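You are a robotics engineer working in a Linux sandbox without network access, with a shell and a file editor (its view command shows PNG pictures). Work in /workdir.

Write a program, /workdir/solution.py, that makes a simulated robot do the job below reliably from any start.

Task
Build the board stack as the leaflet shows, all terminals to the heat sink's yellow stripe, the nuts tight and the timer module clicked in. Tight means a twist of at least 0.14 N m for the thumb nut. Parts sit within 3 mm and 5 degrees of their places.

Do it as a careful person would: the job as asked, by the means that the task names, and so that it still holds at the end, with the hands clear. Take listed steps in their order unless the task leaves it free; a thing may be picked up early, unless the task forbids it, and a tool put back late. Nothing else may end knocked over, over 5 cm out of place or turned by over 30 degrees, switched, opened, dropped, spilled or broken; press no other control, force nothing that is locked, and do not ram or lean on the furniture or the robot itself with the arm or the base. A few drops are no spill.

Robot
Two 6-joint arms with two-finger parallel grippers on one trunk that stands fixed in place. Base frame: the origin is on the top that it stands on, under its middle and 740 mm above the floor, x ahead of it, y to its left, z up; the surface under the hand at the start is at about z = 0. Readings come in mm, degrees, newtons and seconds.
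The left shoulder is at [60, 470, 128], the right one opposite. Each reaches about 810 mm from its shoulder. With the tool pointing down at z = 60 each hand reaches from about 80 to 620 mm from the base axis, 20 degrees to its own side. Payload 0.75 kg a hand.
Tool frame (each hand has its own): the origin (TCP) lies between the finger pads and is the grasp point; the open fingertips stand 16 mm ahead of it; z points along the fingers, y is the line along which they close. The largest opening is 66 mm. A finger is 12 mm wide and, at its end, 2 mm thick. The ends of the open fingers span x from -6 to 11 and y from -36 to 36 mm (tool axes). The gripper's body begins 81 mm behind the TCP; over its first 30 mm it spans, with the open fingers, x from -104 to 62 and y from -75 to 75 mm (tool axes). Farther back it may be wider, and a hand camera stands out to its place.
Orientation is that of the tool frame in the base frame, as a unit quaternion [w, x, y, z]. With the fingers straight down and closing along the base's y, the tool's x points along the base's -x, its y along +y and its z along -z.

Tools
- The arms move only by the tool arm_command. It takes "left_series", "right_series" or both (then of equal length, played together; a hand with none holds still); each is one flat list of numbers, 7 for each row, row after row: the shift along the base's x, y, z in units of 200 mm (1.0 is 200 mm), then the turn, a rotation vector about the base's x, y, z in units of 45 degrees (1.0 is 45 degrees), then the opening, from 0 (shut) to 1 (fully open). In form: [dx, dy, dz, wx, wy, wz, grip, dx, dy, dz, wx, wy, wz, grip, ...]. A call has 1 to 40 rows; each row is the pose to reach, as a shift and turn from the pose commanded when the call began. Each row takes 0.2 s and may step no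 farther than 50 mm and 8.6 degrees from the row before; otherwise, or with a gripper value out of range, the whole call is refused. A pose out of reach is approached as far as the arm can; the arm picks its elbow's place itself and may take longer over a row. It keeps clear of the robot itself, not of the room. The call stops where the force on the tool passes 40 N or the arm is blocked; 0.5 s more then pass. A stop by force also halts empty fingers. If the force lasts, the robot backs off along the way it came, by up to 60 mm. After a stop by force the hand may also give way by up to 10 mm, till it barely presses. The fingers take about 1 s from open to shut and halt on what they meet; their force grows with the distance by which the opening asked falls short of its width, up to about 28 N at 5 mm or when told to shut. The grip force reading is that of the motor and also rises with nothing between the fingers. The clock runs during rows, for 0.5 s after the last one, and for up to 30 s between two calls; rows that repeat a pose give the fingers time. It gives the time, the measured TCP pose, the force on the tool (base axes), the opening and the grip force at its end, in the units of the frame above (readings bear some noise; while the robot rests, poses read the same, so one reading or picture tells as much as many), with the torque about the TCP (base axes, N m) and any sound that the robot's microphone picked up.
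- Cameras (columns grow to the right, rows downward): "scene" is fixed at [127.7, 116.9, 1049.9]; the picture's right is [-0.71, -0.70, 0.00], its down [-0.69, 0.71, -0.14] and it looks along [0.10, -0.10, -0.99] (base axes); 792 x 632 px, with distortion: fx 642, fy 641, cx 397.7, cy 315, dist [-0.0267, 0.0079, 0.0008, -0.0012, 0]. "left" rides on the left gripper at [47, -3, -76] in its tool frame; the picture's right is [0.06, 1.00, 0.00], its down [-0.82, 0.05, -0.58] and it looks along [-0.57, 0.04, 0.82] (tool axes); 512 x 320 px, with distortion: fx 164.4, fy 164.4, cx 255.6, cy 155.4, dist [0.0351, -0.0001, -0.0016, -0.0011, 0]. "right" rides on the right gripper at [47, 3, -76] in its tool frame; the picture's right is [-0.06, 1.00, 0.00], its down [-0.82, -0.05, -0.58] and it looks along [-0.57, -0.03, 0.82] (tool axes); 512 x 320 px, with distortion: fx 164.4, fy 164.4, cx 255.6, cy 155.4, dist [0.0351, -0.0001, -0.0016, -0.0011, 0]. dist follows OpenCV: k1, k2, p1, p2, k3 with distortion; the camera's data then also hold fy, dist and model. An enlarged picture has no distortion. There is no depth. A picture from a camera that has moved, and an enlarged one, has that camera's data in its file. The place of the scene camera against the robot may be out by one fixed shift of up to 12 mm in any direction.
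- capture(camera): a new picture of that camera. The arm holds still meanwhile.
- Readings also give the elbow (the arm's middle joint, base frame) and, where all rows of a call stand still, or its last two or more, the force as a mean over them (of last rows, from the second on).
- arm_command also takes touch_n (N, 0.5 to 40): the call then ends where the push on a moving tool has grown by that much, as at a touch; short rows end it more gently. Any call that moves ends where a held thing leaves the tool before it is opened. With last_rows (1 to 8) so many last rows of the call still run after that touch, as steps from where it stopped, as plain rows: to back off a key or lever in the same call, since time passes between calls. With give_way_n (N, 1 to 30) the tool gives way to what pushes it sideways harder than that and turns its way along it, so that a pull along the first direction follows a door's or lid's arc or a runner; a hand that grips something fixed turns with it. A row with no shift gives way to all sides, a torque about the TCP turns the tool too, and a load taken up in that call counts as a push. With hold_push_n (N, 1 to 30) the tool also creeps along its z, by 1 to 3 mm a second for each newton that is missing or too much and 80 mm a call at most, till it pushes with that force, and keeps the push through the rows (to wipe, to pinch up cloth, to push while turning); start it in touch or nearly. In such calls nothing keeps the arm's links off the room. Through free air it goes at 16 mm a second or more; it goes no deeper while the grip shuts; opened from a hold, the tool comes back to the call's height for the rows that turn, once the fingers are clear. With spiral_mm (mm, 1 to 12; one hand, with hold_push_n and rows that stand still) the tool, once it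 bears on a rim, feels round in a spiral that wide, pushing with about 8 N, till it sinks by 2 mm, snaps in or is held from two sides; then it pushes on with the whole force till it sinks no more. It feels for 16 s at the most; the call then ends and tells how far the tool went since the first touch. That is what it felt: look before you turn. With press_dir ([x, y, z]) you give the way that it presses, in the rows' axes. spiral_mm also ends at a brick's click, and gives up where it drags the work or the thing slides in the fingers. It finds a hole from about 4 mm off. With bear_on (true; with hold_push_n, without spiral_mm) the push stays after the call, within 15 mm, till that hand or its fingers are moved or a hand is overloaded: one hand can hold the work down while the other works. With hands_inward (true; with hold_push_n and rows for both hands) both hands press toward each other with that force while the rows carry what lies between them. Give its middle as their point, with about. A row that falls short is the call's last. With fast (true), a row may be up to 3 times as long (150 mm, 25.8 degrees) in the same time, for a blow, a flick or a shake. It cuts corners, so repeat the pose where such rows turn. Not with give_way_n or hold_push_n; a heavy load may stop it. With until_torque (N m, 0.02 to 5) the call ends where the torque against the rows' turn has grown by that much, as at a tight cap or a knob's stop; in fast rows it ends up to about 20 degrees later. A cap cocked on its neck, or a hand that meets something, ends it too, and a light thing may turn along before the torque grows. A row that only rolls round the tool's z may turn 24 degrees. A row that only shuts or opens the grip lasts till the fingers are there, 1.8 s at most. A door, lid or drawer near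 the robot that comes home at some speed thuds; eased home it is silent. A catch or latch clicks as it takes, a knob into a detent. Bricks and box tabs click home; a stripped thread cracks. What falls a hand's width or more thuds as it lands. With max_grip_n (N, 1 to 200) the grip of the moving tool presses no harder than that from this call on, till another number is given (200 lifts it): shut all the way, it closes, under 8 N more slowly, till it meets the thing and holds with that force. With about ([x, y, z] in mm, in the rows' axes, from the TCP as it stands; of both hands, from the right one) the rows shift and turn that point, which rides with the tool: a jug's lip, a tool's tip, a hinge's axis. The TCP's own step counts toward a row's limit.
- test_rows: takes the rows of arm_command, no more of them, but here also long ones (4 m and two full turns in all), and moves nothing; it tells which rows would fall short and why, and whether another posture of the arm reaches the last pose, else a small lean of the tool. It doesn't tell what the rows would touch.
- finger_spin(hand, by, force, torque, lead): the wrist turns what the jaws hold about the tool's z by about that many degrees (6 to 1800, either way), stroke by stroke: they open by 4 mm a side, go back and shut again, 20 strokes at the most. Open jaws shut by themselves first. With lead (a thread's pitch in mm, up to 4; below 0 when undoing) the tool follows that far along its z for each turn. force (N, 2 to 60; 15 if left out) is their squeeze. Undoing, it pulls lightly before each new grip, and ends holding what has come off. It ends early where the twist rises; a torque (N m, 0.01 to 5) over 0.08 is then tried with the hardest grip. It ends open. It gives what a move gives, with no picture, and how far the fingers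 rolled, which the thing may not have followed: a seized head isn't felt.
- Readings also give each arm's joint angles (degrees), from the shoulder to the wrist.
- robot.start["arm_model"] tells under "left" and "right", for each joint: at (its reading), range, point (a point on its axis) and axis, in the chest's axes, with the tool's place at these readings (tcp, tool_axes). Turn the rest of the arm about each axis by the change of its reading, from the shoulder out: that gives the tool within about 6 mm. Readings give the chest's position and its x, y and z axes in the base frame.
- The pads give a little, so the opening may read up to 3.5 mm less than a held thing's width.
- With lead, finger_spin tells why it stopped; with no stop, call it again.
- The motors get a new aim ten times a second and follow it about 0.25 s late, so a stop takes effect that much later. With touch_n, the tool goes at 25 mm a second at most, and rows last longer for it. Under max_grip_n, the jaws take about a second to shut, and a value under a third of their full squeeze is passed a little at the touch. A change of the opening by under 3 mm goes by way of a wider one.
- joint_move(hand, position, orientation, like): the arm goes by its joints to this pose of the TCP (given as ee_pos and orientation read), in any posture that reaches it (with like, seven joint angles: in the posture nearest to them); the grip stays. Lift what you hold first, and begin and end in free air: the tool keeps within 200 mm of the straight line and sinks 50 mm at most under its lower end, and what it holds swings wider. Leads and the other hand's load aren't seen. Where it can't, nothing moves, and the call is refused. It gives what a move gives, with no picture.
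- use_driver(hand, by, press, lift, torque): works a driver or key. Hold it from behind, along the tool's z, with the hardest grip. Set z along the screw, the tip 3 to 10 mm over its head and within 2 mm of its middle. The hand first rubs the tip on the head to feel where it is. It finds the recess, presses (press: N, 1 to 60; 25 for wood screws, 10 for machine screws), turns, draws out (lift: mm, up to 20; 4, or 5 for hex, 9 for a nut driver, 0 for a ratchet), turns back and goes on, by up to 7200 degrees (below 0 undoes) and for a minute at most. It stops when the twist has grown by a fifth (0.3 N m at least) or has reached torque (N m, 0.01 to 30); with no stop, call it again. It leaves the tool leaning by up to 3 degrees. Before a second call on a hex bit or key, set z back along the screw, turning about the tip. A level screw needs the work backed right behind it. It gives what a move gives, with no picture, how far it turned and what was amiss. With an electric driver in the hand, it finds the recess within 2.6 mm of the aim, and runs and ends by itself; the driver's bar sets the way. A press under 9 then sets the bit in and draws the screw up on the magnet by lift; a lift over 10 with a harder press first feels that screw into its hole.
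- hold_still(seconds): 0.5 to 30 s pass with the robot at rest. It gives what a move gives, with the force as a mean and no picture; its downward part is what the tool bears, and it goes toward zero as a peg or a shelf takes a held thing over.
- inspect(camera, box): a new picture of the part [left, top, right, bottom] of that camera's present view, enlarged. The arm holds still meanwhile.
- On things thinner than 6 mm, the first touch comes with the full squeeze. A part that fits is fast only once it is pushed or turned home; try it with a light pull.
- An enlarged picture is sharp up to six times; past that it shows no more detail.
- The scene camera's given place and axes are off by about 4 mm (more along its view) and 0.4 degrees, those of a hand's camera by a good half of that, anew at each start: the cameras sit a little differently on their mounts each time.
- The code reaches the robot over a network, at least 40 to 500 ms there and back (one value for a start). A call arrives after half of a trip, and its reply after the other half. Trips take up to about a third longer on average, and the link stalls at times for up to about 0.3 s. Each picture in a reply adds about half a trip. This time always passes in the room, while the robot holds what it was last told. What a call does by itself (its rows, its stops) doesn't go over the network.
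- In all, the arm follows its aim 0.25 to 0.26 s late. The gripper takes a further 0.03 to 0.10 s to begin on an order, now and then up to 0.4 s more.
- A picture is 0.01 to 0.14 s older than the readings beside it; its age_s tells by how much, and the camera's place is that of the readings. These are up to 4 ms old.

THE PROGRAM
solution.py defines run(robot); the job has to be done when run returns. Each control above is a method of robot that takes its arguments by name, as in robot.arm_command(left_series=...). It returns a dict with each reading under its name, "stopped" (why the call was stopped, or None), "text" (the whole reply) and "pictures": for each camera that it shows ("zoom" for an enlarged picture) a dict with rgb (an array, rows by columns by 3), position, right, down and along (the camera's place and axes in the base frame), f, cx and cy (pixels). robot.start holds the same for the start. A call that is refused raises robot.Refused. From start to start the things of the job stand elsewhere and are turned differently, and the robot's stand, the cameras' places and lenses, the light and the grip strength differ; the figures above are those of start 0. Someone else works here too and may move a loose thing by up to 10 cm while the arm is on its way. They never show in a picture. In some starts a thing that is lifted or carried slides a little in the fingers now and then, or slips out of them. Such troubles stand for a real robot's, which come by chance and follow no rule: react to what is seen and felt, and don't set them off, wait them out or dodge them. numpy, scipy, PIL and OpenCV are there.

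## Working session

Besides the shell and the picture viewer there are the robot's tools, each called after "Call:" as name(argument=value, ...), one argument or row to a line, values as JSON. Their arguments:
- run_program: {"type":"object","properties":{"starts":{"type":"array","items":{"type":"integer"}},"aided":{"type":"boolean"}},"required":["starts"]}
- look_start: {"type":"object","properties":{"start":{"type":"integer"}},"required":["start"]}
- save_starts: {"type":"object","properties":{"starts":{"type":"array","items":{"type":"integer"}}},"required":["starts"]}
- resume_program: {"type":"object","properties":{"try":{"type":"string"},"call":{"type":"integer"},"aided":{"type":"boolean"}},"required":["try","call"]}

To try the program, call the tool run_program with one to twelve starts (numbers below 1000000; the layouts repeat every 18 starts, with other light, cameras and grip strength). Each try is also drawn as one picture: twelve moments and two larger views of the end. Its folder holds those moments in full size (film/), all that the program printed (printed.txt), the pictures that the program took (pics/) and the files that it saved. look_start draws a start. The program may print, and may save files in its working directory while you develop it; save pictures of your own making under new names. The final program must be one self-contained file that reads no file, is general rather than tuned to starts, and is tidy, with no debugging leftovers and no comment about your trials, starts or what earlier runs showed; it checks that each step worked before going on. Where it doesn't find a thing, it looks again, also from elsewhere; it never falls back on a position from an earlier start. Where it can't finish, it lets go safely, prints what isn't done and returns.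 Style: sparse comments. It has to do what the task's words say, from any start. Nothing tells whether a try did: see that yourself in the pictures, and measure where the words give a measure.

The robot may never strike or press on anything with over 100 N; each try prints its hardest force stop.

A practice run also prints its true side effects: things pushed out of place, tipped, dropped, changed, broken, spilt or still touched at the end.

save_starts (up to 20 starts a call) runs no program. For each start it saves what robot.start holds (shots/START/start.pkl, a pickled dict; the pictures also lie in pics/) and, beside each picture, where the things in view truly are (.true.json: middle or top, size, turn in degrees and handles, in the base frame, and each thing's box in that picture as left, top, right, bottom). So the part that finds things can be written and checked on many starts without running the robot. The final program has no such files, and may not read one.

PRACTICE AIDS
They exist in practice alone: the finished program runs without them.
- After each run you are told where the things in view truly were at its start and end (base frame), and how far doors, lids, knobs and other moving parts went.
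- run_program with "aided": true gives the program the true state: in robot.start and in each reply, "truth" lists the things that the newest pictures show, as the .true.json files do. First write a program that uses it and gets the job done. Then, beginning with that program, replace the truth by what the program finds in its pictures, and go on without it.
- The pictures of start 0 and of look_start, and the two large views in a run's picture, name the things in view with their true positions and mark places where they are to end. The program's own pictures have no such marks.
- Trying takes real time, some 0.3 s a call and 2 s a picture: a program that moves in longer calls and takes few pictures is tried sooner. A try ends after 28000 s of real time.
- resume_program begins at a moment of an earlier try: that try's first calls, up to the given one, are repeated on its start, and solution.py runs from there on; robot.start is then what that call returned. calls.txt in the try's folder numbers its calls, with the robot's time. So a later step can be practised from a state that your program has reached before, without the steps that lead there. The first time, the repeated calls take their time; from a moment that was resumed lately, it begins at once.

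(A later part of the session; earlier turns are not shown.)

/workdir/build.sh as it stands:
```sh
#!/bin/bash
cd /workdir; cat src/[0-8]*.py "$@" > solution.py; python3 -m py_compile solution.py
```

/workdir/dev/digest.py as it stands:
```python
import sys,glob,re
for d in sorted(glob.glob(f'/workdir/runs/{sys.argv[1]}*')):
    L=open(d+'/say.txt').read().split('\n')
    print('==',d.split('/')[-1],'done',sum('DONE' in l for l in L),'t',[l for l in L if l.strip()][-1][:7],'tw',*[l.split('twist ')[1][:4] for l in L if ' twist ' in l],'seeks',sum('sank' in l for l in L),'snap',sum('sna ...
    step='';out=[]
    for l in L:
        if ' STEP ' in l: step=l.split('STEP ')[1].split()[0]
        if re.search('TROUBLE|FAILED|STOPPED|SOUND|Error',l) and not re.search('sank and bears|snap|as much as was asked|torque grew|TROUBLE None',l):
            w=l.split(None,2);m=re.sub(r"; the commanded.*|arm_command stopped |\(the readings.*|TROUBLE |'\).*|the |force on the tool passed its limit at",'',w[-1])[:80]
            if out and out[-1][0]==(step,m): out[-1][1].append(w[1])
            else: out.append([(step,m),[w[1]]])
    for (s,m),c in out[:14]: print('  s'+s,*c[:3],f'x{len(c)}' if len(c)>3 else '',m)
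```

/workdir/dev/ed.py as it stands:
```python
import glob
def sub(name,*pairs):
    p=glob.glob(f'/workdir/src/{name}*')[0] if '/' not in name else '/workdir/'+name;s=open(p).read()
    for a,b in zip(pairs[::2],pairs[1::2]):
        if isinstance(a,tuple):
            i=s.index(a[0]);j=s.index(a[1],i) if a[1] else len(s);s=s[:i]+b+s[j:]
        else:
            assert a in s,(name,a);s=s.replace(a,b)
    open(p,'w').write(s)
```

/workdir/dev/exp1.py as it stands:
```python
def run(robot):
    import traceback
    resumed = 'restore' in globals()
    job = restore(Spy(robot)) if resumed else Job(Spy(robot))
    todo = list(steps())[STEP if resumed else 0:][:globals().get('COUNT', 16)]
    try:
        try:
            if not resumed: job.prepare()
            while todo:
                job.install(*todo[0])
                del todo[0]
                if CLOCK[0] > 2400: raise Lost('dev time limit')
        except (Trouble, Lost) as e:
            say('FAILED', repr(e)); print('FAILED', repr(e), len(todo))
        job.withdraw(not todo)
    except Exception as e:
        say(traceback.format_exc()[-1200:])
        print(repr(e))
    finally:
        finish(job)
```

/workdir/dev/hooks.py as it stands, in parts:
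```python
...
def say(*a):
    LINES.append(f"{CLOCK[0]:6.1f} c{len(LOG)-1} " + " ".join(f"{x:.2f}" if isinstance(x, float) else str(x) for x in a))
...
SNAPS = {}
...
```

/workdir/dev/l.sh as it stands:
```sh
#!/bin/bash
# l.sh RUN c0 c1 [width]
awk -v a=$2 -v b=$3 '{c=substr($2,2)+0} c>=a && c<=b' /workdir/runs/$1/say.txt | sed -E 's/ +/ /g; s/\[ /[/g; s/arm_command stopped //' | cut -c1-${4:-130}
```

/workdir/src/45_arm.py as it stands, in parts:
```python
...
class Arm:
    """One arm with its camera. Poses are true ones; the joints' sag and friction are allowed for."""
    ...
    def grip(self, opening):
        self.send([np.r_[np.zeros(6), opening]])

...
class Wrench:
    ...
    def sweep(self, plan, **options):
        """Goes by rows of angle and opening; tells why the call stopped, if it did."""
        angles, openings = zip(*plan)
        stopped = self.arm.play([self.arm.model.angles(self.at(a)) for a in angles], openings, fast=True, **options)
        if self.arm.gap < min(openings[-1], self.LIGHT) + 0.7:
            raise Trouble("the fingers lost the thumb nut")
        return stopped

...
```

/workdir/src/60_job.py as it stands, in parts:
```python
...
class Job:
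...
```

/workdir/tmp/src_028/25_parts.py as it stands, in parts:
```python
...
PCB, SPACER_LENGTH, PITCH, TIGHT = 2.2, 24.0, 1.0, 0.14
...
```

Call:
resume_program(
  try="028_start28",
  call=542,
  aided=true,
)

```text
start 28: the program ran to its end; ended at 1243 s after 100 calls; force stops 0; side effects: none; picture: runs/029_start28/film.png
truly, at the start (base frame, mm): stacking board middle [397.0, 383.0, 19.0], turned 29.0 degrees; stacking board middle [124.0, 262.0, 17.0], turned -149.0 degrees; stacking board middle [299.0, 289.0, 23.0], turned -73.0 degrees; spacer middle [263.0, -254.0, 12.0], turned -91.0 degrees; spacer middle [263.0, -53.0, 12.0], turned -69.0 degrees; spacer middle [476.0, -313.0, 12.0], turned 74.0 degrees; spacer middle [116.0, -116.0, 12.0], turned 128.0 degrees; spacer middle [379.0, 114.0, 12.0], turned -26.0 degrees; spacer middle [386.0, 170.0, 12.0], turned 59.0 degrees; spacer middle [268.0, -393.0, 12.0], turned 149.0 degrees; spacer middle [108.0, -291.0, 12.0], turned -67.0 degrees; thumb nut middle [182.0, -129.0, 7.0], turned 86.0 degrees; thumb nut middle [453.0, -48.0, 7.0], turned -118.0 degrees; thumb nut middle [163.0, -290.0, 7.0], turned -125.0 degrees; thumb nut middle [484.0, -429.0, 7.0], turned -37.0 degrees; timer module middle [157.0, -12.0, 14.0], turned 128.0 degrees
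truly, at the end (base frame, mm): stacking board middle [357.0, -11.0, 41.0], turned -90.0 degrees; stacking board middle [358.0, -11.0, 67.0], turned -90.0 degrees; stacking board middle [358.0, -10.0, 94.0], turned -90.0 degrees; spacer middle [335.0, 52.0, 73.0], turned -31.0 degrees; spacer middle [336.0, -73.0, 46.0], turned -83.0 degrees; spacer middle [380.0, -73.0, 46.0], turned 104.0 degrees; spacer middle [335.0, 52.0, 46.0], turned -23.0 degrees; spacer middle [379.0, 52.0, 46.0], turned 15.0 degrees; spacer middle [380.0, -73.0, 73.0], turned 177.0 degrees; spacer middle [336.0, -73.0, 73.0], turned -86.0 degrees; thumb nut middle [335.0, 52.0, 94.0], turned -126.0 degrees; thumb nut middle [336.0, -74.0, 94.0], turned -159.0 degrees; thumb nut middle [380.0, -74.0, 94.0], turned -26.0 degrees; thumb nut middle [379.0, 52.0, 94.0], turned 174.0 degrees; timer module middle [157.0, -12.0, 14.0], turned 128.0 degrees; heat sink middle [357.0, -11.0, 49.0], turned -90.0 degrees
```

```bash
cd /workdir; grep "sweep\|twist\|STOPPED" runs/029_start28/say.txt | sed -E 's/ +/ /g' | cut -c1-130; echo; grep "sweep\|twist\|STEP" runs/028_start28/say.txt | sed -n '/STEP 12/,/STEP 13/p' | sed -E 's/ +/ /g' | cut -c1-130
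```

```text
1115.8 c12 sweep 40 [ 3.8 -0.5 13. ] 44 Tz 0.03 gap 19.30 TRUTH thumb nut [381.0, 53.0, 94.0] yaw 175.0 tilt 0
1118.1 c13 sweep 7 [ 2.7 0.3 12.5] -44 Tz -0.16 gap 18.70 TRUTH thumb nut [380.0, 53.0, 94.0] yaw 176.0 tilt 0
1119.2 c14 STOPPED arm_command stopped in row 2 (left hand): the torque grew by the amount asked; the commanded pose is now the me
1119.2 c14 sweep 6 [ 3.1 0.3 12.5] -39 Tz -0.12 gap 18.60 TRUTH thumb nut [380.0, 53.0, 94.0] yaw 176.0 tilt 0
1121.6 c15 sweep 7 [ 2.7 -0.1 14.7] -37 Tz 0.14 gap 18.70 TRUTH thumb nut [381.0, 53.0, 94.0] yaw 176.0 tilt 0
1131.4 c25 sweep 4 [ 3.8 -0.3 14.2] 29 Tz 0.25 gap 18.40 TRUTH thumb nut [381.0, 53.0, 94.0] yaw 173.0 tilt 0
1131.4 c25 twist 0.25 [0.14, 0.25, 0.18, 0.21, 0.12, 0.05, 0.09, 0.13, 0.29, 0.27, 0.25] 28.00 18.30
1146.8 c35 sweep 7 [ 3.4 0. 13.4] -44 Tz -0.09 gap 18.70 TRUTH thumb nut [336.0, 54.0, 94.0] yaw -124.0 tilt 0
1147.9 c36 STOPPED arm_command stopped in row 2 (left hand): the torque grew by the amount asked; the commanded pose is now the me
1147.9 c36 sweep 6 [ 3.6 0. 13.3] -39 Tz -0.11 gap 18.90 TRUTH thumb nut [336.0, 54.0, 94.0] yaw -124.0 tilt 0
1150.2 c37 sweep 7 [ 3.4 -0.2 13.1] -37 Tz 0.08 gap 18.50 TRUTH thumb nut [337.0, 54.0, 94.0] yaw -124.0 tilt 0
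1160.0 c47 sweep 4 [ 3.4 -0.4 12.5] 29 Tz 0.23 gap 18.70 TRUTH thumb nut [337.0, 54.0, 94.0] yaw -126.0 tilt 0
1160.0 c47 twist 0.23 [0.08, 0.28, 0.2, 0.17, 0.11, 0.11, 0.07, 0.1, 0.24, 0.24, 0.23] 27.90 18.50
1188.6 c62 sweep 7 [ 3.6 1.3 11.2] -44 Tz -0.12 gap 19.00 TRUTH thumb nut [382.0, -72.0, 94.0] yaw -24.0 tilt 1
1189.7 c63 STOPPED arm_command stopped in row 2 (right hand): the torque grew by the amount asked; the commanded pose is now the m
1189.7 c63 sweep 6 [ 4.7 0.5 11. ] -39 Tz -0.10 gap 19.30 TRUTH thumb nut [381.0, -72.0, 94.0] yaw -23.0 tilt 0
1192.0 c64 sweep 7 [ 3.1 0.1 10.4] -38 Tz 0.07 gap 18.90 TRUTH thumb nut [381.0, -72.0, 94.0] yaw -23.0 tilt 0
1202.0 c74 sweep 4 [ 2.9 -0.3 10.1] 29 Tz 0.12 gap 18.80 TRUTH thumb nut [379.0, -73.0, 94.0] yaw -26.0 tilt 0
1202.0 c74 twist 0.23 [0.07, 0.13, 0.13, 0.08, 0.15, 0.22, 0.27, 0.24, 0.17, 0.12, 0.12] 27.60 18.80
1224.6 c84 sweep 40 [ 4.6 0.8 12.2] 43 Tz 0.06 gap 19.50 TRUTH thumb nut [336.0, -73.0, 94.0] yaw -142.0 tilt 0
1226.9 c85 sweep 7 [ 4.6 -0.5 12. ] -45 Tz 0.03 gap 18.80 TRUTH thumb nut [337.0, -73.0, 94.0] yaw -142.0 tilt 0
1227.9 c86 STOPPED arm_command stopped in row 2 (right hand): the torque grew by the amount asked; the commanded pose is now the m
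1227.9 c86 sweep 6 [ 4.2 -1. 12. ] -42 Tz -0.06 gap 19.10 TRUTH thumb nut [336.0, -73.0, 94.0] yaw -142.0 tilt 0
1230.2 c87 sweep 7 [ 4.7 0.4 12. ] -37 Tz 0.08 gap 18.90 TRUTH thumb nut [337.0, -72.0, 94.0] yaw -142.0 tilt 0
1240.2 c97 sweep 4 [ 9.3 0.1 12.3] 28 Tz 0.54 gap 17.50 TRUTH thumb nut [334.0, -75.0, 94.0] yaw -160.0 tilt 1
1240.2 c97 twist 0.25 [0.08, 0.12, 0.04, 0.11, 0.17, 0.25, 0.28, 0.28, 0.18, 0.2, 0.54] 27.30 17.90

 615.8 c355 STEP 12 thumb nut (-63, -22, 93.60000000000001)
 712.5 c405 sweep 40 [ 3.9 -0.6 13.7] 44 Tz 0.04 gap 19.10 TRUTH thumb nut [337.0, 53.0, 98.0] yaw 61.0 tilt 0
 722.9 c406 sweep 40 [ 3.4 -0.6 13. ] 44 Tz 0.00 gap 19.10 TRUTH thumb nut [337.0, 53.0, 98.0] yaw 151.0 tilt 0
 733.2 c407 sweep 40 [ 3.1 -1. 12.4] 44 Tz 0.05 gap 19.10 TRUTH thumb nut [337.0, 53.0, 97.0] yaw -119.0 tilt 0
 743.3 c408 sweep 40 [ 4.1 -1. 13.1] 44 Tz 0.02 gap 19.50 TRUTH thumb nut [337.0, 53.0, 96.0] yaw -7.0 tilt 0
 753.2 c409 sweep 40 [ 3.9 -1.2 13.1] 44 Tz 0.06 gap 19.60 TRUTH thumb nut [337.0, 53.0, 96.0] yaw 105.0 tilt 0
 763.7 c410 sweep 40 [ 3.1 -1.1 12.7] 44 Tz 0.05 gap 19.40 TRUTH thumb nut [337.0, 53.0, 95.0] yaw 161.0 tilt 0
 766.0 c411 sweep 7 [ 2.3 0.7 12.8] -44 Tz -0.01 gap 18.90 TRUTH thumb nut [337.0, 53.0, 95.0] yaw 169.0 tilt 0
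 767.9 c412 sweep 6 [ 3.2 -0.8 12.5] 44 Tz 0.03 gap 18.90 TRUTH thumb nut [336.0, 52.0, 94.0] yaw 79.0 tilt 0
 770.2 c413 sweep 7 [ 2.1 0.9 13. ] -44 Tz -0.03 gap 18.80 TRUTH thumb nut [337.0, 53.0, 95.0] yaw 86.0 tilt 0
 772.1 c414 sweep 6 [ 3. -1.2 12.9] 44 Tz 0.06 gap 18.80 TRUTH thumb nut [337.0, 53.0, 94.0] yaw -1.0 tilt 0
 774.5 c415 sweep 7 [ 1.9 0.9 12.9] -44 Tz 0.00 gap 19.00 TRUTH thumb nut [337.0, 52.0, 94.0] yaw 7.0 tilt 0
 776.8 c416 sweep 6 [ 2.9 -0.8 12.7] 44 Tz 0.05 gap 18.80 TRUTH thumb nut [336.0, 52.0, 94.0] yaw -82.0 tilt 0
 779.1 c417 sweep 7 [ 1.9 0.9 12.9] -44 Tz -0.05 gap 19.00 TRUTH thumb nut [337.0, 53.0, 94.0] yaw -74.0 tilt 0
 781.1 c418 sweep 6 [ 4.1 -0. 12.6] 0 Tz -0.15 gap 18.60 TRUTH thumb nut [337.0, 53.0, 94.0] yaw -104.0 tilt 0
 783.4 c419 sweep 7 [ 3.2 0.5 13.5] -36 Tz -0.08 gap 18.50 TRUTH thumb nut [337.0, 53.0, 94.0] yaw -102.0 tilt 0
 793.7 c429 sweep 4 [ 2.4 -0.6 13.5] 29 Tz 0.25 gap 18.90 TRUTH thumb nut [337.0, 53.0, 94.0] yaw -124.0 tilt 0
 793.7 c429 twist 0.23 [-0.08, 0.12, 0.14, 0.19, 0.19, 0.22, 0.27, 0.24, 0.22, 0.19, 0.25] 27.60 18.90
 796.1 c432 STEP 13 thumb nut (63, 22, 93.60000000000001)
```

```bash
cd /workdir; python3 - <<'E'
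import glob,re,numpy as np
R=[]
for f in sorted(glob.glob('runs/02[3-8]*/say.txt')):
    for l in open(f):
        if ' twist ' in l:
            v=eval(l[l.index('['):l.index(']')+1]);F=float(l.split(']')[1].split()[0])
            R.append((F,float(l.split('twist ')[1].split()[0]),max(v[-10:-1]),v[-1],np.argmax(v[-10:-1])))
R=np.array(R);print(len(R))
print(np.percentile(R,[0,2,10,50,90,98,100],axis=0).round(2))
for a in range(21,34,2):
    m=(R[:,0]>=a)&(R[:,0]<a+2)
    if m.any(): print(a,m.sum(),R[m,1].mean().round(3),R[m,1].min(),R[m,2].mean().round(3))
E
grep -h "SOUND" runs/02*/say.txt | sed -E 's/^ *[0-9.]+ c[0-9]+ //' | sed -E 's/[0-9.]+/N/g' | sort | uniq -c
```

```text
126
[[20.6   0.14  0.17  0.04  0.  ]
 [21.1   0.16  0.2   0.06  0.  ]
 [22.95  0.18  0.22  0.09  1.5 ]
 [29.9   0.23  0.27  0.18  5.  ]
 [33.25  0.29  0.32  0.28  8.  ]
 [33.55  0.3   0.35  0.33  8.  ]
 [33.7   0.33  0.37  0.64  8.  ]]
21 11 0.173 0.14 0.215
23 11 0.197 0.17 0.233
25 9 0.2 0.18 0.238
27 20 0.232 0.18 0.271
29 16 0.227 0.19 0.272
31 25 0.257 0.2 0.295
33 32 0.259 0.17 0.299
     30 SOUND heard: snap
```

```bash
cd /workdir; cat > tmp/e.py <<'E'
import sys; sys.path.insert(0,'dev')
from ed import sub
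sub('45',("        readings = []\n","    def make_tight"),'''        readings = [0]
        for a in range(-32, 29, 4):
            self.sweep([(a, 0)])
            readings.append(self.arm.torque)
            taken = np.mean(sorted(readings)[-2:]) - 0.03
            if taken > 1.7 * TIGHT:
                break
        return taken

''')
E
python3 tmp/e.py; cat > dev/sab.py <<'E'
_play, _approaches = Arm.play, Job.approaches
SAB = dict(rng=None, todo=None, armed=False)
def approaches(self, arm, tool, goal, entry):
    if SAB['rng'] is None:
        rng = SAB['rng'] = np.random.default_rng(int(abs(self.world.sink[0, 3]) * 1000))
        SAB['todo'] = {int(rng.choice([0, 5, 10])), int(rng.choice([1, 2, 3, 4])), int(rng.choice([6, 7, 8, 9])), int(rng.choice([11, 12, 13, 14])), 15}
    step = max(SNAPS)
    if step in SAB['todo']:
        SAB['todo'].discard(step); SAB['armed'] = True
    return _approaches(self, arm, tool, goal, entry)
def play(self, qs, opening=None, **options):
    if SAB['armed'] and self.held and options.get('fast'):
        SAB['armed'] = False
        k = int(SAB['rng'].uniform(0.1, 0.85) * len(qs))
        say('SABOTAGE', self.held.kind.name, k, len(qs))
        _play(self, qs, [0] * k + [min(self.gap + 8, 66)] * (len(qs) - k), **options)
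        return self.grip(0)
    return _play(self, qs, opening, **options)
Arm.play, Job.approaches = play, approaches
E
./build.sh dev/hooks.py dev/sab.py dev/exp1.py
```

```text
(no output)
```

Call:
run_program(
  starts=[21,39,40,41,43,45],
  aided=true,
)

```text
start 21: the program ran to its end; ended at 338 s after 214 calls; force stops 0; side effects: none; picture: runs/030_start21/film.png
truly, at the start (base frame, mm): stacking board middle [242.0, 296.0, 21.0], turned -161.0 degrees; stacking board middle [21.0, 256.0, 18.0], turned 169.0 degrees; stacking board middle [35.0, 126.0, 9.0], turned -9.0 degrees; spacer middle [106.0, 45.0, 12.0], turned -77.0 degrees; spacer middle [272.0, -306.0, 18.0], turned -128.0 degrees; spacer middle [-75.0, -162.0, 12.0], turned -9.0 degrees; spacer middle [330.0, -408.0, 12.0], turned 95.0 degrees; spacer middle [472.0, -217.0, 12.0], turned -177.0 degrees; spacer middle [319.0, -47.0, 12.0], turned -15.0 degrees; spacer middle [419.0, -284.0, 12.0], turned 180.0 degrees; spacer middle [371.0, -324.0, 12.0], turned -176.0 degrees; thumb nut middle [17.0, -201.0, 7.0], turned -57.0 degrees; thumb nut middle [345.0, -164.0, 7.0], turned -106.0 degrees; thumb nut middle [234.0, -153.0, 7.0], turned 92.0 degrees; thumb nut middle [131.0, -128.0, 7.0], turned -123.0 degrees; timer module middle [313.0, 16.0, 14.0], turned 121.0 degrees
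truly, at the end (base frame, mm): stacking board middle [283.0, 154.0, 9.0], turned -45.0 degrees; stacking board middle [21.0, 256.0, 18.0], turned 170.0 degrees; stacking board middle [35.0, 126.0, 9.0], turned -9.0 degrees; spacer middle [106.0, 45.0, 12.0], turned -77.0 degrees; spacer middle [272.0, -306.0, 18.0], turned -128.0 degrees; spacer middle [-75.0, -162.0, 12.0], turned -9.0 degrees; spacer middle [330.0, -408.0, 12.0], turned 95.0 degrees; spacer middle [472.0, -217.0, 12.0], turned -177.0 degrees; spacer middle [319.0, -47.0, 12.0], turned -15.0 degrees; spacer middle [419.0, -284.0, 12.0], turned 180.0 degrees; spacer middle [371.0, -324.0, 12.0], turned -176.0 degrees; thumb nut middle [17.0, -201.0, 7.0], turned -57.0 degrees; thumb nut middle [345.0, -164.0, 7.0], turned -106.0 degrees; thumb nut middle [234.0, -153.0, 7.0], turned 92.0 degrees; thumb nut middle [131.0, -128.0, 7.0], turned -123.0 degrees; timer module middle [313.0, 16.0, 14.0], turned 121.0 degrees
FAILED Lost('no tan board was found') 16

start 39: the program ran to its end; ended at 1638 s after 740 calls; force stops 0; side effects: none; picture: runs/030_start39/film.png
truly, at the start (base frame, mm): stacking board middle [242.0, 296.0, 21.0], turned -161.0 degrees; stacking board middle [21.0, 256.0, 18.0], turned 169.0 degrees; stacking board middle [35.0, 126.0, 9.0], turned -9.0 degrees; spacer middle [106.0, 45.0, 12.0], turned -77.0 degrees; spacer middle [272.0, -306.0, 18.0], turned -128.0 degrees; spacer middle [-75.0, -162.0, 12.0], turned -9.0 degrees; spacer middle [330.0, -408.0, 12.0], turned 95.0 degrees; spacer middle [472.0, -217.0, 12.0], turned -177.0 degrees; spacer middle [319.0, -47.0, 12.0], turned -15.0 degrees; spacer middle [419.0, -284.0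, 12.0], turned 180.0 degrees; spacer middle [371.0, -324.0, 12.0], turned -176.0 degrees; thumb nut middle [17.0, -201.0, 7.0], turned -57.0 degrees; thumb nut middle [345.0, -164.0, 7.0], turned -106.0 degrees; thumb nut middle [234.0, -153.0, 7.0], turned 92.0 degrees; thumb nut middle [131.0, -128.0, 7.0], turned -123.0 degrees; timer module middle [313.0, 16.0, 14.0], turned 121.0 degrees
truly, at the end (base frame, mm): stacking board middle [208.0, -10.0, 41.0], turned -90.0 degrees; stacking board middle [66.0, 187.0, 20.0], turned -165.0 degrees; stacking board middle [208.0, -11.0, 91.0], turned -90.0 degrees; spacer middle [230.0, 52.0, 70.0], turned -94.0 degrees; spacer middle [186.0, 53.0, 70.0], turned -19.0 degrees; spacer middle [229.0, -74.0, 70.0], turned 151.0 degrees; spacer middle [186.0, 53.0, 46.0], turned -126.0 degrees; spacer middle [185.0, -74.0, 70.0], turned 7.0 degrees; spacer middle [229.0, -74.0, 46.0], turned -143.0 degrees; spacer middle [185.0, -74.0, 46.0], turned -134.0 degrees; thumb nut middle [229.0, -73.0, 92.0], turned -100.0 degrees; thumb nut middle [185.0, -73.0, 92.0], turned 52.0 degrees; thumb nut middle [230.0, 53.0, 92.0], turned 97.0 degrees; thumb nut middle [186.0, 53.0, 92.0], turned -121.0 degrees; timer module middle [276.0, 8.0, 14.0], turned 178.0 degrees; notebook middle [468.0, 470.0, 7.0], turned -96.0 degrees

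start 40: the program ran to its end; ended at 1362 s after 708 calls; force stops 0; side effects: none; picture: runs/030_start40/film.png
truly, at the start (base frame, mm): stacking board middle [276.0, 308.0, 17.0], turned -104.0 degrees; stacking board middle [4.0, 173.0, 20.0], turned 59.0 degrees; stacking board middle [130.0, 248.0, 23.0], turned -86.0 degrees; spacer middle [54.0, -125.0, 12.0], turned 175.0 degrees; spacer middle [195.0, -370.0, 12.0], turned -148.0 degrees; spacer middle [135.0, -195.0, 12.0], turned 28.0 degrees; spacer middle [291.0, -52.0, 12.0], turned 27.0 degrees; spacer middle [205.0, -422.0, 12.0], turned -4.0 degrees; spacer middle [74.0, -70.0, 12.0], turned 6.0 degrees; spacer middle [94.0, 5.0, 12.0], turned 41.0 degrees; spacer middle [134.0, 67.0, 12.0], turned 42.0 degrees; thumb nut middle [199.0, 163.0, 7.0], turned -164.0 degrees; thumb nut middle [93.0, -123.0, 7.0], turned 53.0 degrees; thumb nut middle [228.0, -249.0, 13.0], turned -133.0 degrees; thumb nut middle [432.0, -245.0, 7.0], turned 105.0 degrees; timer module middle [67.0, -334.0, 14.0], turned -111.0 degrees
truly, at the end (base frame, mm): stacking board middle [208.0, -10.0, 41.0], turned -90.0 degrees; stacking board middle [143.0, 108.0, 12.0], turned -172.0 degrees; stacking board middle [208.0, -9.0, 91.0], turned -90.0 degrees; spacer middle [186.0, -72.0, 46.0], turned 159.0 degrees; spacer middle [186.0, -72.0, 70.0], turned 128.0 degrees; spacer middle [230.0, -72.0, 70.0], turned 37.0 degrees; spacer middle [186.0, 54.0, 70.0], turned -98.0 degrees; spacer middle [230.0, -73.0, 46.0], turned -8.0 degrees; spacer middle [187.0, 53.0, 46.0], turned 37.0 degrees; thumb nut middle [230.0, 53.0, 92.0], turned -25.0 degrees; thumb nut middle [186.0,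 -72.0, 92.0], turned -102.0 degrees; thumb nut middle [230.0, -73.0, 92.0], turned -136.0 degrees; thumb nut middle [186.0, 54.0, 92.0], turned 51.0 degrees; timer module middle [98.0, -263.0, 14.0], turned -105.0 degrees; notebook middle [468.0, 470.0, 7.0], turned -96.0 degrees; peg plate middle [240.0, -225.0, 7.0], turned -89.0 degrees

start 41: the program ran to its end; ended at 1355 s after 741 calls; force stops 0; side effects: none; picture: runs/030_start41/film.png
truly, at the start (base frame, mm): stacking board middle [382.0, 298.0, 19.0], turned 4.0 degrees; stacking board middle [82.0, 279.0, 18.0], turned 174.0 degrees; stacking board middle [252.0, 265.0, 23.0], turned -104.0 degrees; spacer middle [147.0, -358.0, 12.0], turned -112.0 degrees; spacer middle [269.0, -103.0, 6.0], turned 1.0 degrees; spacer middle [413.0, -72.0, 12.0], turned -35.0 degrees; spacer middle [113.0, -142.0, 12.0], turned -137.0 degrees; spacer middle [393.0, 11.0, 12.0], turned -5.0 degrees; spacer middle [402.0, 163.0, 12.0], turned 164.0 degrees; spacer middle [420.0, 109.0, 12.0], turned 104.0 degrees; spacer middle [272.0, -175.0, 18.0], turned -130.0 degrees; thumb nut middle [462.0, -224.0, 7.0], turned 121.0 degrees; thumb nut middle [198.0, -164.0, 7.0], turned 109.0 degrees; thumb nut middle [180.0, -241.0, 7.0], turned -38.0 degrees; thumb nut middle [187.0, -89.0, 7.0], turned -28.0 degrees; timer module middle [341.0, -340.0, 14.0], turned 118.0 degrees
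truly, at the end (base frame, mm): stacking board middle [308.0, 40.0, 41.0], turned -90.0 degrees; stacking board middle [308.0, 39.0, 67.0], turned -90.0 degrees; stacking board middle [308.0, 39.0, 94.0], turned -90.0 degrees; spacer middle [330.0, -24.0, 73.0], turned 113.0 degrees; spacer middle [329.0, -23.0, 46.0], turned -158.0 degrees; spacer middle [286.0, -23.0, 73.0], turned -19.0 degrees; spacer middle [286.0, 102.0, 73.0], turned -107.0 degrees; spacer middle [330.0, 103.0, 73.0], turned 7.0 degrees; spacer middle [286.0, 103.0, 46.0], turned 110.0 degrees; spacer middle [330.0, 102.0, 46.0], turned 88.0 degrees; spacer middle [285.0, -24.0, 46.0], turned -129.0 degrees; thumb nut middle [286.0, 103.0, 94.0], turned 150.0 degrees; thumb nut middle [329.0, -24.0, 94.0], turned -144.0 degrees; thumb nut middle [285.0, -23.0, 94.0], turned -164.0 degrees; thumb nut middle [330.0, 102.0, 94.0], turned -37.0 degrees; timer module middle [346.0, -199.0, 21.0], turned -121.0 degrees
FAILED Trouble('there is no free way for the arm') 1

start 43: the program ran to its end; ended at 1642 s after 915 calls; force stops 0; side effects: none; picture: runs/030_start43/film.png
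truly, at the start (base frame, mm): stacking board middle [286.0, 247.0, 23.0], turned 131.0 degrees; stacking board middle [124.0, 197.0, 17.0], turned 97.0 degrees; stacking board middle [368.0, 88.0, 9.0], turned -90.0 degrees; spacer middle [367.0, -216.0, 12.0], turned -14.0 degrees; spacer middle [223.0, -198.0, 18.0], turned -151.0 degrees; spacer middle [192.0, -237.0, 18.0], turned -99.0 degrees; spacer middle [124.0, -24.0, 12.0], turned 148.0 degrees; spacer middle [362.0, -75.0, 12.0], turned -66.0 degrees; spacer middle [15.0, -273.0, 12.0], turned -108.0 degrees; spacer middle [446.0, -258.0, 12.0], turned -46.0 degrees; spacer middle [87.0, -98.0, 12.0], turned 66.0 degrees; thumb nut middle [359.0, -131.0, 7.0], turned -52.0 degrees; thumb nut middle [250.0, -118.0, 13.0], turned -147.0 degrees; thumb nut middle [165.0, -75.0, 7.0], turned 154.0 degrees; thumb nut middle [56.0, -49.0, 7.0], turned -98.0 degrees; timer module middle [367.0, -261.0, 14.0], turned 135.0 degrees
truly, at the end (base frame, mm): stacking board middle [232.0, 41.0, 51.0], turned -70.0 degrees; stacking board middle [231.0, 42.0, 77.0], turned -70.0 degrees; stacking board middle [230.0, 42.0, 104.0], turned -70.0 degrees; spacer middle [273.0, -10.0, 56.0], turned 35.0 degrees; spacer middle [232.0, -25.0, 56.0], turned -113.0 degrees; spacer middle [232.0, -25.0, 83.0], turned 148.0 degrees; spacer middle [189.0, 93.0, 83.0], turned -30.0 degrees; spacer middle [273.0, -10.0, 83.0], turned -135.0 degrees; spacer middle [189.0, 93.0, 56.0], turned 22.0 degrees; thumb nut middle [189.0, 93.0, 104.0], turned -146.0 degrees; thumb nut middle [273.0, -10.0, 104.0], turned -77.0 degrees; thumb nut middle [231.0, 108.0, 104.0], turned -69.0 degrees; thumb nut middle [232.0, -25.0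, 104.0], turned 85.0 degrees; timer module middle [367.0, -261.0, 14.0], turned 135.0 degrees; board rest middle [261.0, 280.0, 7.0], turned -99.0 degrees; peg plate middle [261.0, -210.0, 7.0], turned -90.0 degrees
FAILED Trouble('the thumb nut is not in its place') 2

start 45: the program ran to its end; ended at 1419 s after 738 calls; force stops 0; side effects: none; picture: runs/030_start45/film.png
truly, at the start (base frame, mm): stacking board middle [447.0, 313.0, 16.0], turned -100.0 degrees; stacking board middle [124.0, 309.0, 17.0], turned -177.0 degrees; stacking board middle [277.0, 288.0, 23.0], turned 77.0 degrees; spacer middle [385.0, 103.0, 6.0], turned -180.0 degrees; spacer middle [218.0, 17.0, 12.0], turned -160.0 degrees; spacer middle [487.0, -327.0, 12.0], turned -136.0 degrees; spacer middle [469.0, -140.0, 12.0], turned 30.0 degrees; spacer middle [239.0, -34.0, 12.0], turned -100.0 degrees; spacer middle [477.0, -32.0, 12.0], turned 90.0 degrees; spacer middle [399.0, -135.0, 12.0], turned 161.0 degrees; thumb nut middle [231.0, -388.0, 7.0], turned -118.0 degrees; thumb nut middle [497.0, -95.0, 7.0], turned -135.0 degrees; thumb nut middle [430.0, 5.0, 7.0], turned -150.0 degrees; thumb nut middle [172.0, -181.0, 7.0], turned -13.0 degrees; timer module middle [169.0, 25.0, 14.0], turned 175.0 degrees; heat sink middle [358.0, -10.0, 49.0], turned -90.0 degrees
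truly, at the end (base frame, mm): stacking board middle [358.0, -9.0, 41.0], turned -90.0 degrees; stacking board middle [358.0, -9.0, 68.0], turned -90.0 degrees; stacking board middle [277.0, 288.0, 23.0], turned 77.0 degrees; spacer middle [335.0, 54.0, 46.0], turned 53.0 degrees; spacer middle [336.0, 53.0, 73.0], turned -132.0 degrees; spacer middle [337.0, -72.0, 46.0], turned 39.0 degrees; spacer middle [380.0, 54.0, 73.0], turned 74.0 degrees; spacer middle [381.0, -72.0, 73.0], turned 68.0 degrees; spacer middle [514.0, -99.0, 6.0], turned -172.0 degrees; spacer middle [381.0, -72.0, 46.0], turned 150.0 degrees; thumb nut middle [231.0, -388.0, 7.0], turned -118.0 degrees; thumb nut middle [497.0, -95.0, 7.0], turned -135.0 degrees; thumb nut middle [430.0, 5.0, 7.0], turned -150.0 degrees; timer module middle [169.0, 25.0, 14.0], turned 175.0 degrees; board rest middle [284.0, 279.0, 7.0], turned -102.0 degrees; peg plate middle [361.0, -260.0, 7.0], turned -90.0 degrees
FAILED Trouble('the spacer cannot be reached') 7
```

```bash
cd /workdir; python3 dev/digest.py 030; dev/l.sh 030_start21 0 8 120
```

```text
== 030_start21 done 0 t  337.6  tw seeks 0 snap 0
  s0 c46  Slip('tan board has fallen
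  s0 c212  FAILED Lost('no tan board was found
== 030_start39 done 16 t 1637.7  tw 0.24 0.25 0.26 0.23 seeks 1 snap 0
  s1 c57  Mistake('spacer was not where it was expected
  s2 c84  Mistake('spacer was not where it was expected
  s4 c144  SOUND heard: thud
  s4 c145  Slip('spacer has fallen
  s5 c191  Slip('green board has fallen
  s7 c239  Slip('spacer has fallen
  s10 c333  Mistake('blue board has moved
  s14 c616  SOUND heard: thud
  s14 c617  Slip('thumb nut has fallen
  s15 c721  SOUND heard: thud
  s15 c722  Slip('timer module has fallen
== 030_start40 done 16 t 1361.5  tw 0.28 0.25 0.27 0.26 seeks 0 snap 0
  s4 c131  SOUND heard: thud
  s4 c132  Slip('spacer has fallen
  s5 c177  SOUND heard: thud
  s5 c178  Slip('green board has fallen
  s9 c274  Slip('spacer has fallen
  s11 c333  Mistake('thumb nut was not where it was expected
  s14 c599  Slip('thumb nut has fallen
  s15 c689  SOUND heard: thud
  s15 c690  Slip('timer module has fallen
== 030_start41 done 15 t 1355.5  tw 0.26 0.24 0.24 0.25 seeks 1 snap 0
  s1 c64  Slip('spacer has fallen
  s5 c183  SOUND heard: thud
  s5 c184  Slip('green board has fallen
  s6 c233  Slip('spacer has fallen
  s12 c443  Mistake('thumb nut was not where it was expected
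  s14 c566  SOUND heard: thud
  s14 c567 c608  Slip('thumb nut has fallen
  s15 c710  SOUND heard: thud
  s15 c711  Slip('timer module has fallen
  s15 c725 c729 c733 x5 Trouble('there is no free way for arm
  s15 c739  FAILED Trouble('there is no free way for arm
== 030_start43 done 14 t 1642.3  tw 0.26 0.30 0.26 seeks 1 snap 0
  s1 c65  SOUND heard: thud
  s1 c66  Slip('spacer has fallen
  s6 c212  SOUND heard: thud
  s6 c213  Slip('spacer has fallen
  s7 c260  STOPPED short ["row 4 (row 4: arm would meet robot's body; short by 6.0 mm and 0
  s7 c261  STOPPED short ["row 1 (row 1: arm would meet robot's body; short by 5.0 mm and 2
  s7 c261  Trouble('arm was stopped on its way
  s9 c470  Mistake('spacer was not where it was expected
  s10 c504  Slip('blue board has fallen
  s11 c565  Slip('thumb nut has fallen
  s12 c631  Mistake('thumb nut was not where it was expected
  s12 c664  Trouble('something is on stud
  s14 c881  STOPPED in row 40 (right hand): held thing left tool
  s14 c881  Trouble('fingers lost thumb nut
== 030_start45 done 9 t 1418.5  tw seeks 2 snap 0
  s3 c117  SOUND heard: thud
  s3 c118  Slip('spacer has fallen
  s6 c219  Slip('spacer has fallen
  s9 c534  Mistake('spacer was not where it was expected
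  s9 c699 c710 c715 x4 Trouble('spacer cannot be reached
  s9 c733  FAILED Trouble('spacer cannot be reached
 0.0 c1 fingers left True [-0.65 4.53 0.82]
 2.9 c2 move right [305. -418. 210.] [1.76 0.42 -1.3 -0.1 -0.13 -0.07]
 5.9 c4 BEND [-56.43 54.6 8.26 0.04 118.22 -56.18]
 9.0 c6 BEND [-56.46 55.31 6.97 0.11 118.89 -56.18]
 11.0 c7 BEND [-56.46 24.49 56.28 -0.1 100.94 -56.36]
 12.4 c8 move left [201. 65. 226.] [0.26 0.3 0.09 -0.04 0.12 0.21]
```

```bash
cd /workdir; dev/l.sh 030_start21 44 66 170 | grep -v "settle\|glide\|grip\|move"; echo; dev/l.sh 030_start39 189 204 170 | grep -v "settle\|glide\|grip";  dev/l.sh 030_start39 720 740 170 | grep -v "settle\|glide\|grip"; echo;  dev/l.sh 030_start40 176 190 170 | grep -v "settle\|glide\|grip"; dev/l.sh 030_start40 689 710 170 | grep -v "settle\|glide\|grip"
```

```text
 62.8 c44 SABOTAGE tan board 9 13
 67.7 c46 TROUBLE Slip('the tan board has fallen') 
 72.8 c50 SCENE
 72.8 c50 saw gre[12. 260.] blu[24. 120.] tim[300. 19.] thu[333. -160.] thu[223. -149.] thu[120. -124.] thu[7. -197.] spa[307. -45.] spa[458. -213.] spa[95. 47.] spa[406.
 72.8 c50 newcomers tan board [449. 631.] [280. 165.]
 78.0 c53 saw
 78.0 c53 fit_part tan board NONE [278.2 161.8 4.2] yaw 0.0 tilt 0.0 TRUTH stacking board [283.0, 154.0, 9.0] yaw -45.0 tilt 173
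 81.3 c55 saw
 84.8 c57 saw
 84.8 c57 fit_part tan board NONE [278.2 161.8 4.2] yaw 0.0 tilt 0.0 TRUTH stacking board [283.0, 154.0, 9.0] yaw -45.0 tilt 173
 88.6 c59 saw
 92.0 c61 saw
 92.0 c61 fit_part tan board NONE [446. 626.5 4.2] yaw 0.0 tilt 0.0 TRUTH stacking board [283.0, 154.0, 9.0] yaw -45.0 tilt 173
 95.2 c63 saw
 97.5 c65 saw
 97.5 c65 fit_part tan board NONE [446. 626.5 4.2] yaw 0.0 tilt 0.0 TRUTH stacking board [283.0, 154.0, 9.0] yaw -45.0 tilt 173

 332.8 c189 SABOTAGE green board 6 17
 338.9 c191 TROUBLE Slip('the green board has fallen') 
 345.0 c194 move left [304. 418. 210.] [0.52 1.44 0.94 -0.2 -0.51 0.09]
 345.0 c195 SCENE
 345.0 c195 saw gre[72. 184.] tim[301. 9.] thu[224. -159.] thu[125. -134.] thu[12. -206.] spa[268. -307.] spa[-80. -167.] spa[320. -412.]
 345.0 c195 newcomers green board [749. 3707.] [335. 2322.] [897. 1776.] [636. 1143.] [873. -27.] [101. 218.]
 351.3 c197 move left [108. 161. 217.] [-2.07 1.55 -0.14 -0.18 -0.02 -0.05]
 351.3 c198 saw gre[60. 184.] blu[28. 120.]
 351.3 c198 fit_part green board 0.80 209 [60.9 184.2 14.8] yaw -165.2 tilt 1.1 TRUTH stacking board [68.0, 192.0, 25.0] yaw -165.0 tilt 5
 351.3 c198 examined [60.9 184.2 14.8] yaw -165.2 tilt 1.1 TRUTH stacking board [68.0, 192.0, 25.0] yaw -165.0 tilt 5
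 357.2 c199 move left [199. -14. 144.] [0.94 2.83 -2.43 0.19 -0.03 0. ]
 357.2 c200 confirmed [-0.54 -0.52 -0.71 -0.03 -0.46 0.06] 0.54/105
 359.1 c202 sink 0.93 77 off [-0.03 -0.12 0.47 -0.25 0.1 -0.07] res [-0.13 -0.46 -0.39 0.23 -0.06 0.06]
 359.1 c202 DONE 5 green board
 359.1 c202 STEP 6 spacer (-63, 22, 72.4)
 362.5 c203 move left [304. 418. 210.] [0.35 1.58 2.23 -0.31 -0.51 -0.03]
 362.5 c204 SCENE
 362.5 c204 saw gre[61. 184.] tim[301. 9.] thu[224. -159.] thu[125. -134.] thu[12. -206.] spa[268. -307.] spa[-79. -167.] spa[319. -413.]
 362.5 c204 plan spacer [268. -307. 14.] right 1.25 leans 10 10 [223. 47. 88.]
1592.0 c720 SABOTAGE timer module 10 24
1597.8 c721 SOUND heard: thud
1599.2 c722 TROUBLE Slip('the timer module has fallen') 
1605.2 c725 move left [304. 418. 210.] [1.36 1.7 3.34 -0.55 -0.6 0.08]
1605.2 c726 SCENE
1605.2 c726 saw gre[68. 164.]
1605.2 c726 newcomers timer module
1612.6 c728 move left [213. -14. 144.] [-0.68 -0.48 -0.07 -0.46 -0.4 -0.16]
1612.6 c729 confirmed [-1.22 -0.66 0.33 -1.7 0.96 0.04] 0.65/63 0.61/60
1616.6 c731 move left [213. -14. 157.] [0.52 1.38 -6.5 0.28 0.14 -0.05]
1633.9 c739 confirmed [-1.71 -3.36 -0.05 -0.98 -0.67 -0.67] 0.55/52
1633.9 c739 DONE 15 timer module
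1637.7 c740 move left [304. 418. 210.] [-0.33 2.32 -31.36 0.53 -3.95 -0.02]

 250.8 c176 SABOTAGE green board 21 34
 258.5 c177 SOUND heard: thud
 260.1 c178 TROUBLE Slip('the green board has fallen') 
 265.5 c181 move left [305. 418. 210.] [-1.04 0.62 -0.46 0.26 -0.08 0.11]
 265.5 c182 SCENE
 265.5 c182 saw gre[128. 104.] blu[124. 256.] tim[57. -334.] thu[417. -245.] thu[220. -246.] thu[81. -123.] spa[278. -52.] spa[85. -73.] spa[182. -369.]
 265.5 c182 newcomers green board [639. 976.] [624. 807.] [136. 114.]
 271.1 c184 move left [141. 62. 222.] [-0.6 0.09 -1.47 0.1 0.03 -0.28]
 271.1 c185 saw gre[128. 108.] thu[204. 155.]
 271.1 c185 fit_part green board 0.96 248 [129.9 106.3 3.4] yaw -171.9 tilt 4.3 TRUTH stacking board [143.0, 108.0, 12.0] yaw -172.0 tilt 5
 271.1 c185 examined [129.9 106.3 3.4] yaw -171.9 tilt 4.3 TRUTH stacking board [143.0, 108.0, 12.0] yaw -172.0 tilt 5
 276.6 c186 move left [193. -6. 144.] [-0.18 -0.02 0.32 -0.18 0.21 -0.09]
 276.6 c187 confirmed [-0.7 0.1 0. 0.46 -0.78 0.04] 0.53/123
 277.8 c189 sink 0.93 153 off [0.42 -0.35 -0.11 -0.24 -0.27 -0.03] res [0.14 -0.2 0.11 0.16 0.15 0.04]
 277.8 c189 DONE 5 green board
 277.8 c189 STEP 6 spacer (-63, 22, 72.4)
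 280.7 c190 move left [305. 418. 210.] [0.06 2.81 1.7 0.07 0.14 0.25]
1329.7 c689 SOUND heard: thud
1330.9 c690 TROUBLE Slip('the timer module has fallen') 
1336.0 c693 move right [305. -418. 210.] [0.53 -0.82 1.23 0.03 0.11 0.36]
1336.0 c694 SCENE
1336.0 c694 saw gre[130. 106.] tim[89. -262.]
1336.0 c694 newcomers timer module [98. -257.]
1342.0 c696 move right [110. -231. 101.] [-0.24 -0.07 -1.59 -0.17 0.36 0.07]
1342.0 c697 saw tim[85. -265.]
1342.0 c697 fit_part timer module 0.93 64 [85.4 -264.3 13.4] yaw -104.4 tilt 0.0 TRUTH timer module [98.0, -263.0, 14.0] yaw -105.0 tilt 0
1342.0 c697 examined [85.4 -264.3 13.4] yaw -104.4 tilt 0.0 TRUTH timer module [98.0, -263.0, 14.0] yaw -105.0 tilt 0
1344.7 c698 move right [203. -16. 144.] [0.96 -2.98 0.34 0.03 -0.26 -0.07]
1344.7 c699 confirmed [0.85 -2.94 0.87 0.49 0.28 -0.66] 0.71/70 0.61/66
1348.0 c701 move right [207. -7. 157.] [-0.21 -0.74 -5.47 -1.15 0.05 0.38]
1358.5 c707 confirmed [1.58 0.09 -1.16 -0.52 1. -0.68] 0.62/35
1358.5 c707 DONE 15 timer module
1361.5 c708 move right [305. -418. 210.] [-1.52 -1.99 -30.33 0.46 2.69 -0.11]
```

```bash
cd /workdir; dev/l.sh 030_start41 711 734 170 | grep -v "settle\|glide\|grip"; echo; dev/l.sh 030_start43 64 80 170 | grep -v "settle\|glide\|grip\|move";  dev/l.sh 030_start43 211 228 170 | grep -v "settle\|glide\|grip\|move"; dev/l.sh 030_start43 252 275 170 | grep -v "settle\|glide\|grip"; grep "sink \|STEP" runs/030_start43/say.txt | tail -16 | sed -E 's/ +/ /g' | cut -c1-90
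```

```text
1310.3 c711 TROUBLE Slip('the timer module has fallen') 
1315.6 c714 move right [305. -418. 210.] [0.64 0.6 2.16 -0.05 -0.38 0.16]
1315.6 c715 SCENE
1315.6 c715 saw tim[353. -205.]
1315.6 c715 newcomers timer module [368. -198.]
1322.0 c717 move right [370. -177. 101.] [-0.04 -0.17 0.97 -0.04 0. 0.32]
1322.0 c718 saw tim[339. -211.]
1322.0 c718 fit_part timer module 0.62 32 [342.7 -206.5 14.4] yaw -120.4 tilt 179.8 TRUTH timer module [346.0, -199.0, 21.0] yaw -121.0 tilt 56
1325.5 c719 move right [370. -177. 166.] [-0.84 -0.76 -3.99 -0.37 0.38 0.24]
1325.5 c720 saw tim[340. -211.]
1326.8 c721 move right [370. -177. 151.] [-0.46 0.37 2.17 -0.05 0.01 0.42]
1326.8 c722 saw tim[339. -211.]
1326.8 c722 fit_part timer module 0.72 33 [346.2 -205.9 15.8] yaw 62.1 tilt 90.0 TRUTH timer module [346.0, -199.0, 21.0] yaw -121.0 tilt 56
1326.8 c722 examined [346.2 -205.9 15.8] yaw 62.1 tilt 90.0 TRUTH timer module [346.0, -199.0, 21.0] yaw -121.0 tilt 56
1332.2 c723 move right [314. 21. 144.] [0.28 -0.05 0.87 0.19 -0.49 0.31]
1332.2 c724 confirmed [1.89 -1.64 3.28 0.38 0.69 -0.09] 0.71/59 0.68/57
1334.0 c725 TROUBLE Trouble('there is no free way for the arm') 
1338.9 c729 TROUBLE Trouble('there is no free way for the arm') 
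1343.4 c733 TROUBLE Trouble('there is no free way for the arm') 

 108.8 c64 SABOTAGE spacer 6 10
 111.3 c65 SOUND heard: thud
 112.5 c66 TROUBLE Slip('the spacer has fallen') 
 117.3 c70 SCENE
 117.3 c70 saw blu[364. 68.] gre[124. 184.] tim[368. -275.] thu[361. -145.] thu[255. -130.] thu[166. -90.] thu[58. -64.] spa[364. -88.] spa[447. -271.] spa[369. -230.] sp
 117.3 c70 newcomers spacer [134. 116.]
 122.9 c73 saw spa[131. 110.]
 122.9 c73 fit_part spacer 0.66 49 [131.1 109.5 9.4] yaw 76.4 tilt 89.5 TRUTH spacer [130.0, 126.0, 9.0] yaw 16.0 tilt 77
 126.1 c75 saw gre[128. 180.]
 127.5 c77 saw spa[131. 110.]
 127.5 c77 fit_part spacer 0.64 49 [131.1 109.6 7.7] yaw -104.4 tilt 90.2 TRUTH spacer [130.0, 126.0, 9.0] yaw 16.0 tilt 77
 130.6 c79 saw gre[124. 180.]
 327.8 c211 SABOTAGE spacer 7 18
 332.0 c212 SOUND heard: thud
 333.0 c213 TROUBLE Slip('the spacer has fallen') 
 337.9 c217 SCENE
 337.9 c217 saw blu[364. 68.] tim[369. -276.] thu[361. -145.] thu[255. -130.] thu[167. -90.] thu[58. -64.] spa[365. -88.] spa[196. -250.] spa[18. -286.]
 337.9 c217 newcomers spacer [-63. 131.]
 344.6 c220 saw spa[-64. 127.]
 344.6 c220 fit_part spacer 0.73 52 [-64. 127. 4.9] yaw -47.1 tilt 90.3 TRUTH spacer [-65.0, 143.0, 6.0] yaw 45.0 tilt 90
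 347.7 c222 saw spa[-64. 127.]
 349.1 c224 saw spa[-64. 127.]
 349.1 c224 fit_part spacer 0.71 54 [-64.2 127.1 5.2] yaw -47.2 tilt 90.3 TRUTH spacer [-65.0, 143.0, 6.0] yaw 45.0 tilt 90
 351.8 c226 saw spa[-64. 127.]
 356.7 c228 plan spacer [196. -250. 14.] right 5.29 leans 30 30 [280. 85. 87.]
 392.3 c252 SCENE
 392.3 c252 saw blu[364. 68.] tim[369. -275.] thu[361. -145.] thu[255. -130.] thu[167. -90.] thu[58. -64.] spa[364. -88.] spa[18. -286.]
 392.3 c252 plan spacer [18. -286. 14.] right 3.99 leans 20 20 [237. 86. 87.]
 398.0 c254 move right [21. -297. 83.] [-1.38 -0.18 -0.78 0.02 -0.08 0.52]
 398.0 c255 saw spa[14. -286.]
 398.0 c255 fit_part spacer 0.98 80 [16.4 -289.2 11.7] yaw 0.0 tilt 0.5 TRUTH spacer [15.0, -273.0, 12.0] yaw -108.0 tilt 0
 398.0 c255 examined [16.4 -289.2 11.7] yaw 0.0 tilt 0.5 TRUTH spacer [15.0, -273.0, 12.0] yaw -108.0 tilt 0
 398.0 c255 plan spacer [16. -289. 12.] right 4.02 leans 20 20 [237. 86. 87.]
 400.8 c257 move right [17. -291. 54.] [0.82 -1.04 -0.59 -0.09 0.01 -0.14]
 403.1 c259 saw spa[16. -289.]
 403.1 c259 examined [15.9 -288.9 11.3] yaw 0.0 tilt 0.4 0.99/81 TRUTH spacer [15.0, -273.0, 12.0] yaw -108.0 tilt 0
 404.7 c260 STOPPED short ["row 4 (row 4: the arm would meet the robot's body; short by 6.0 mm and 0.0 degrees)"]
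 405.5 c261 STOPPED short ["row 1 (row 1: the arm would meet the robot's body; short by 5.0 mm and 2.0 degrees)"]
 405.5 c261 TROUBLE Trouble('the arm was stopped on its way') 
 409.2 c264 plan spacer [364. -88. 14.] right 3.21 leans 20 20 [237. 86. 87.]
 412.8 c266 move right [359. -97. 83.] [1.53 -0.68 -6.8 -0.35 0.62 0.11]
 412.8 c267 saw spa[363. -91.]
 412.8 c267 fit_part spacer 0.94 76 [363.6 -91. 11.8] yaw -0.2 tilt 0.4 TRUTH spacer [362.0, -75.0, 12.0] yaw -66.0 tilt 0
 412.8 c267 examined [363.6 -91. 11.8] yaw -0.2 tilt 0.4 TRUTH spacer [362.0, -75.0, 12.0] yaw -66.0 tilt 0
 412.8 c267 plan spacer [364. -91. 12.] right 3.16 leans 20 20 [237. 86. 87.]
 415.7 c269 move right [363. -92. 54.] [-0.36 -3.68 -8.75 -1.1 0.89 0.29]
 418.0 c271 saw spa[364. -91.]
 418.0 c271 examined [363.6 -90.9 11.3] yaw -0.1 tilt 0.4 0.99/80 TRUTH spacer [362.0, -75.0, 12.0] yaw -66.0 tilt 0
 203.0 c129 sink 0.95 88 off [-0.38 1.03 0.77 -0.64 0.19 0.06] res [-0.22 -1.52 0.04 0.62 
 203.0 c129 STEP 3 spacer (63, 22, 46.2)
 237.3 c153 sink 0.90 149 off [ 0.29 -0.44 0.11 -0.76 0.05 0.16] res [-0.22 -0.99 -0.65 0.
 237.3 c153 STEP 4 spacer (63, -22, 46.2)
 268.1 c176 sink 0.86 131 off [-0.38 -0.5 0.82 -0.67 0.15 0.14] res [-0.17 -0.81 -1.5 0.61
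 268.1 c176 STEP 5 green board (0, 0, 60.400000000000006)
 306.3 c199 sink 0.97 98 off [-0.2 -0.15 0.43 -0.35 -0.1 0.03] res [ 0.23 -0.45 -0.39 0.32
 306.3 c199 STEP 6 spacer (-63, 22, 72.4)
 389.4 c250 STEP 7 spacer (-63, -22, 72.4)
 440.3 c287 STEP 8 spacer (63, 22, 72.4)
 471.7 c310 STEP 9 spacer (63, -22, 72.4)
 735.8 c491 STEP 10 blue board (0, 0, 86.60000000000001)
 802.5 c535 STEP 11 thumb nut (-63, 22, 93.60000000000001)
1010.9 c624 STEP 12 thumb nut (-63, -22, 93.60000000000001)
1223.8 c728 STEP 13 thumb nut (63, 22, 93.60000000000001)
1392.2 c801 STEP 14 thumb nut (63, -22, 93.60000000000001)
```

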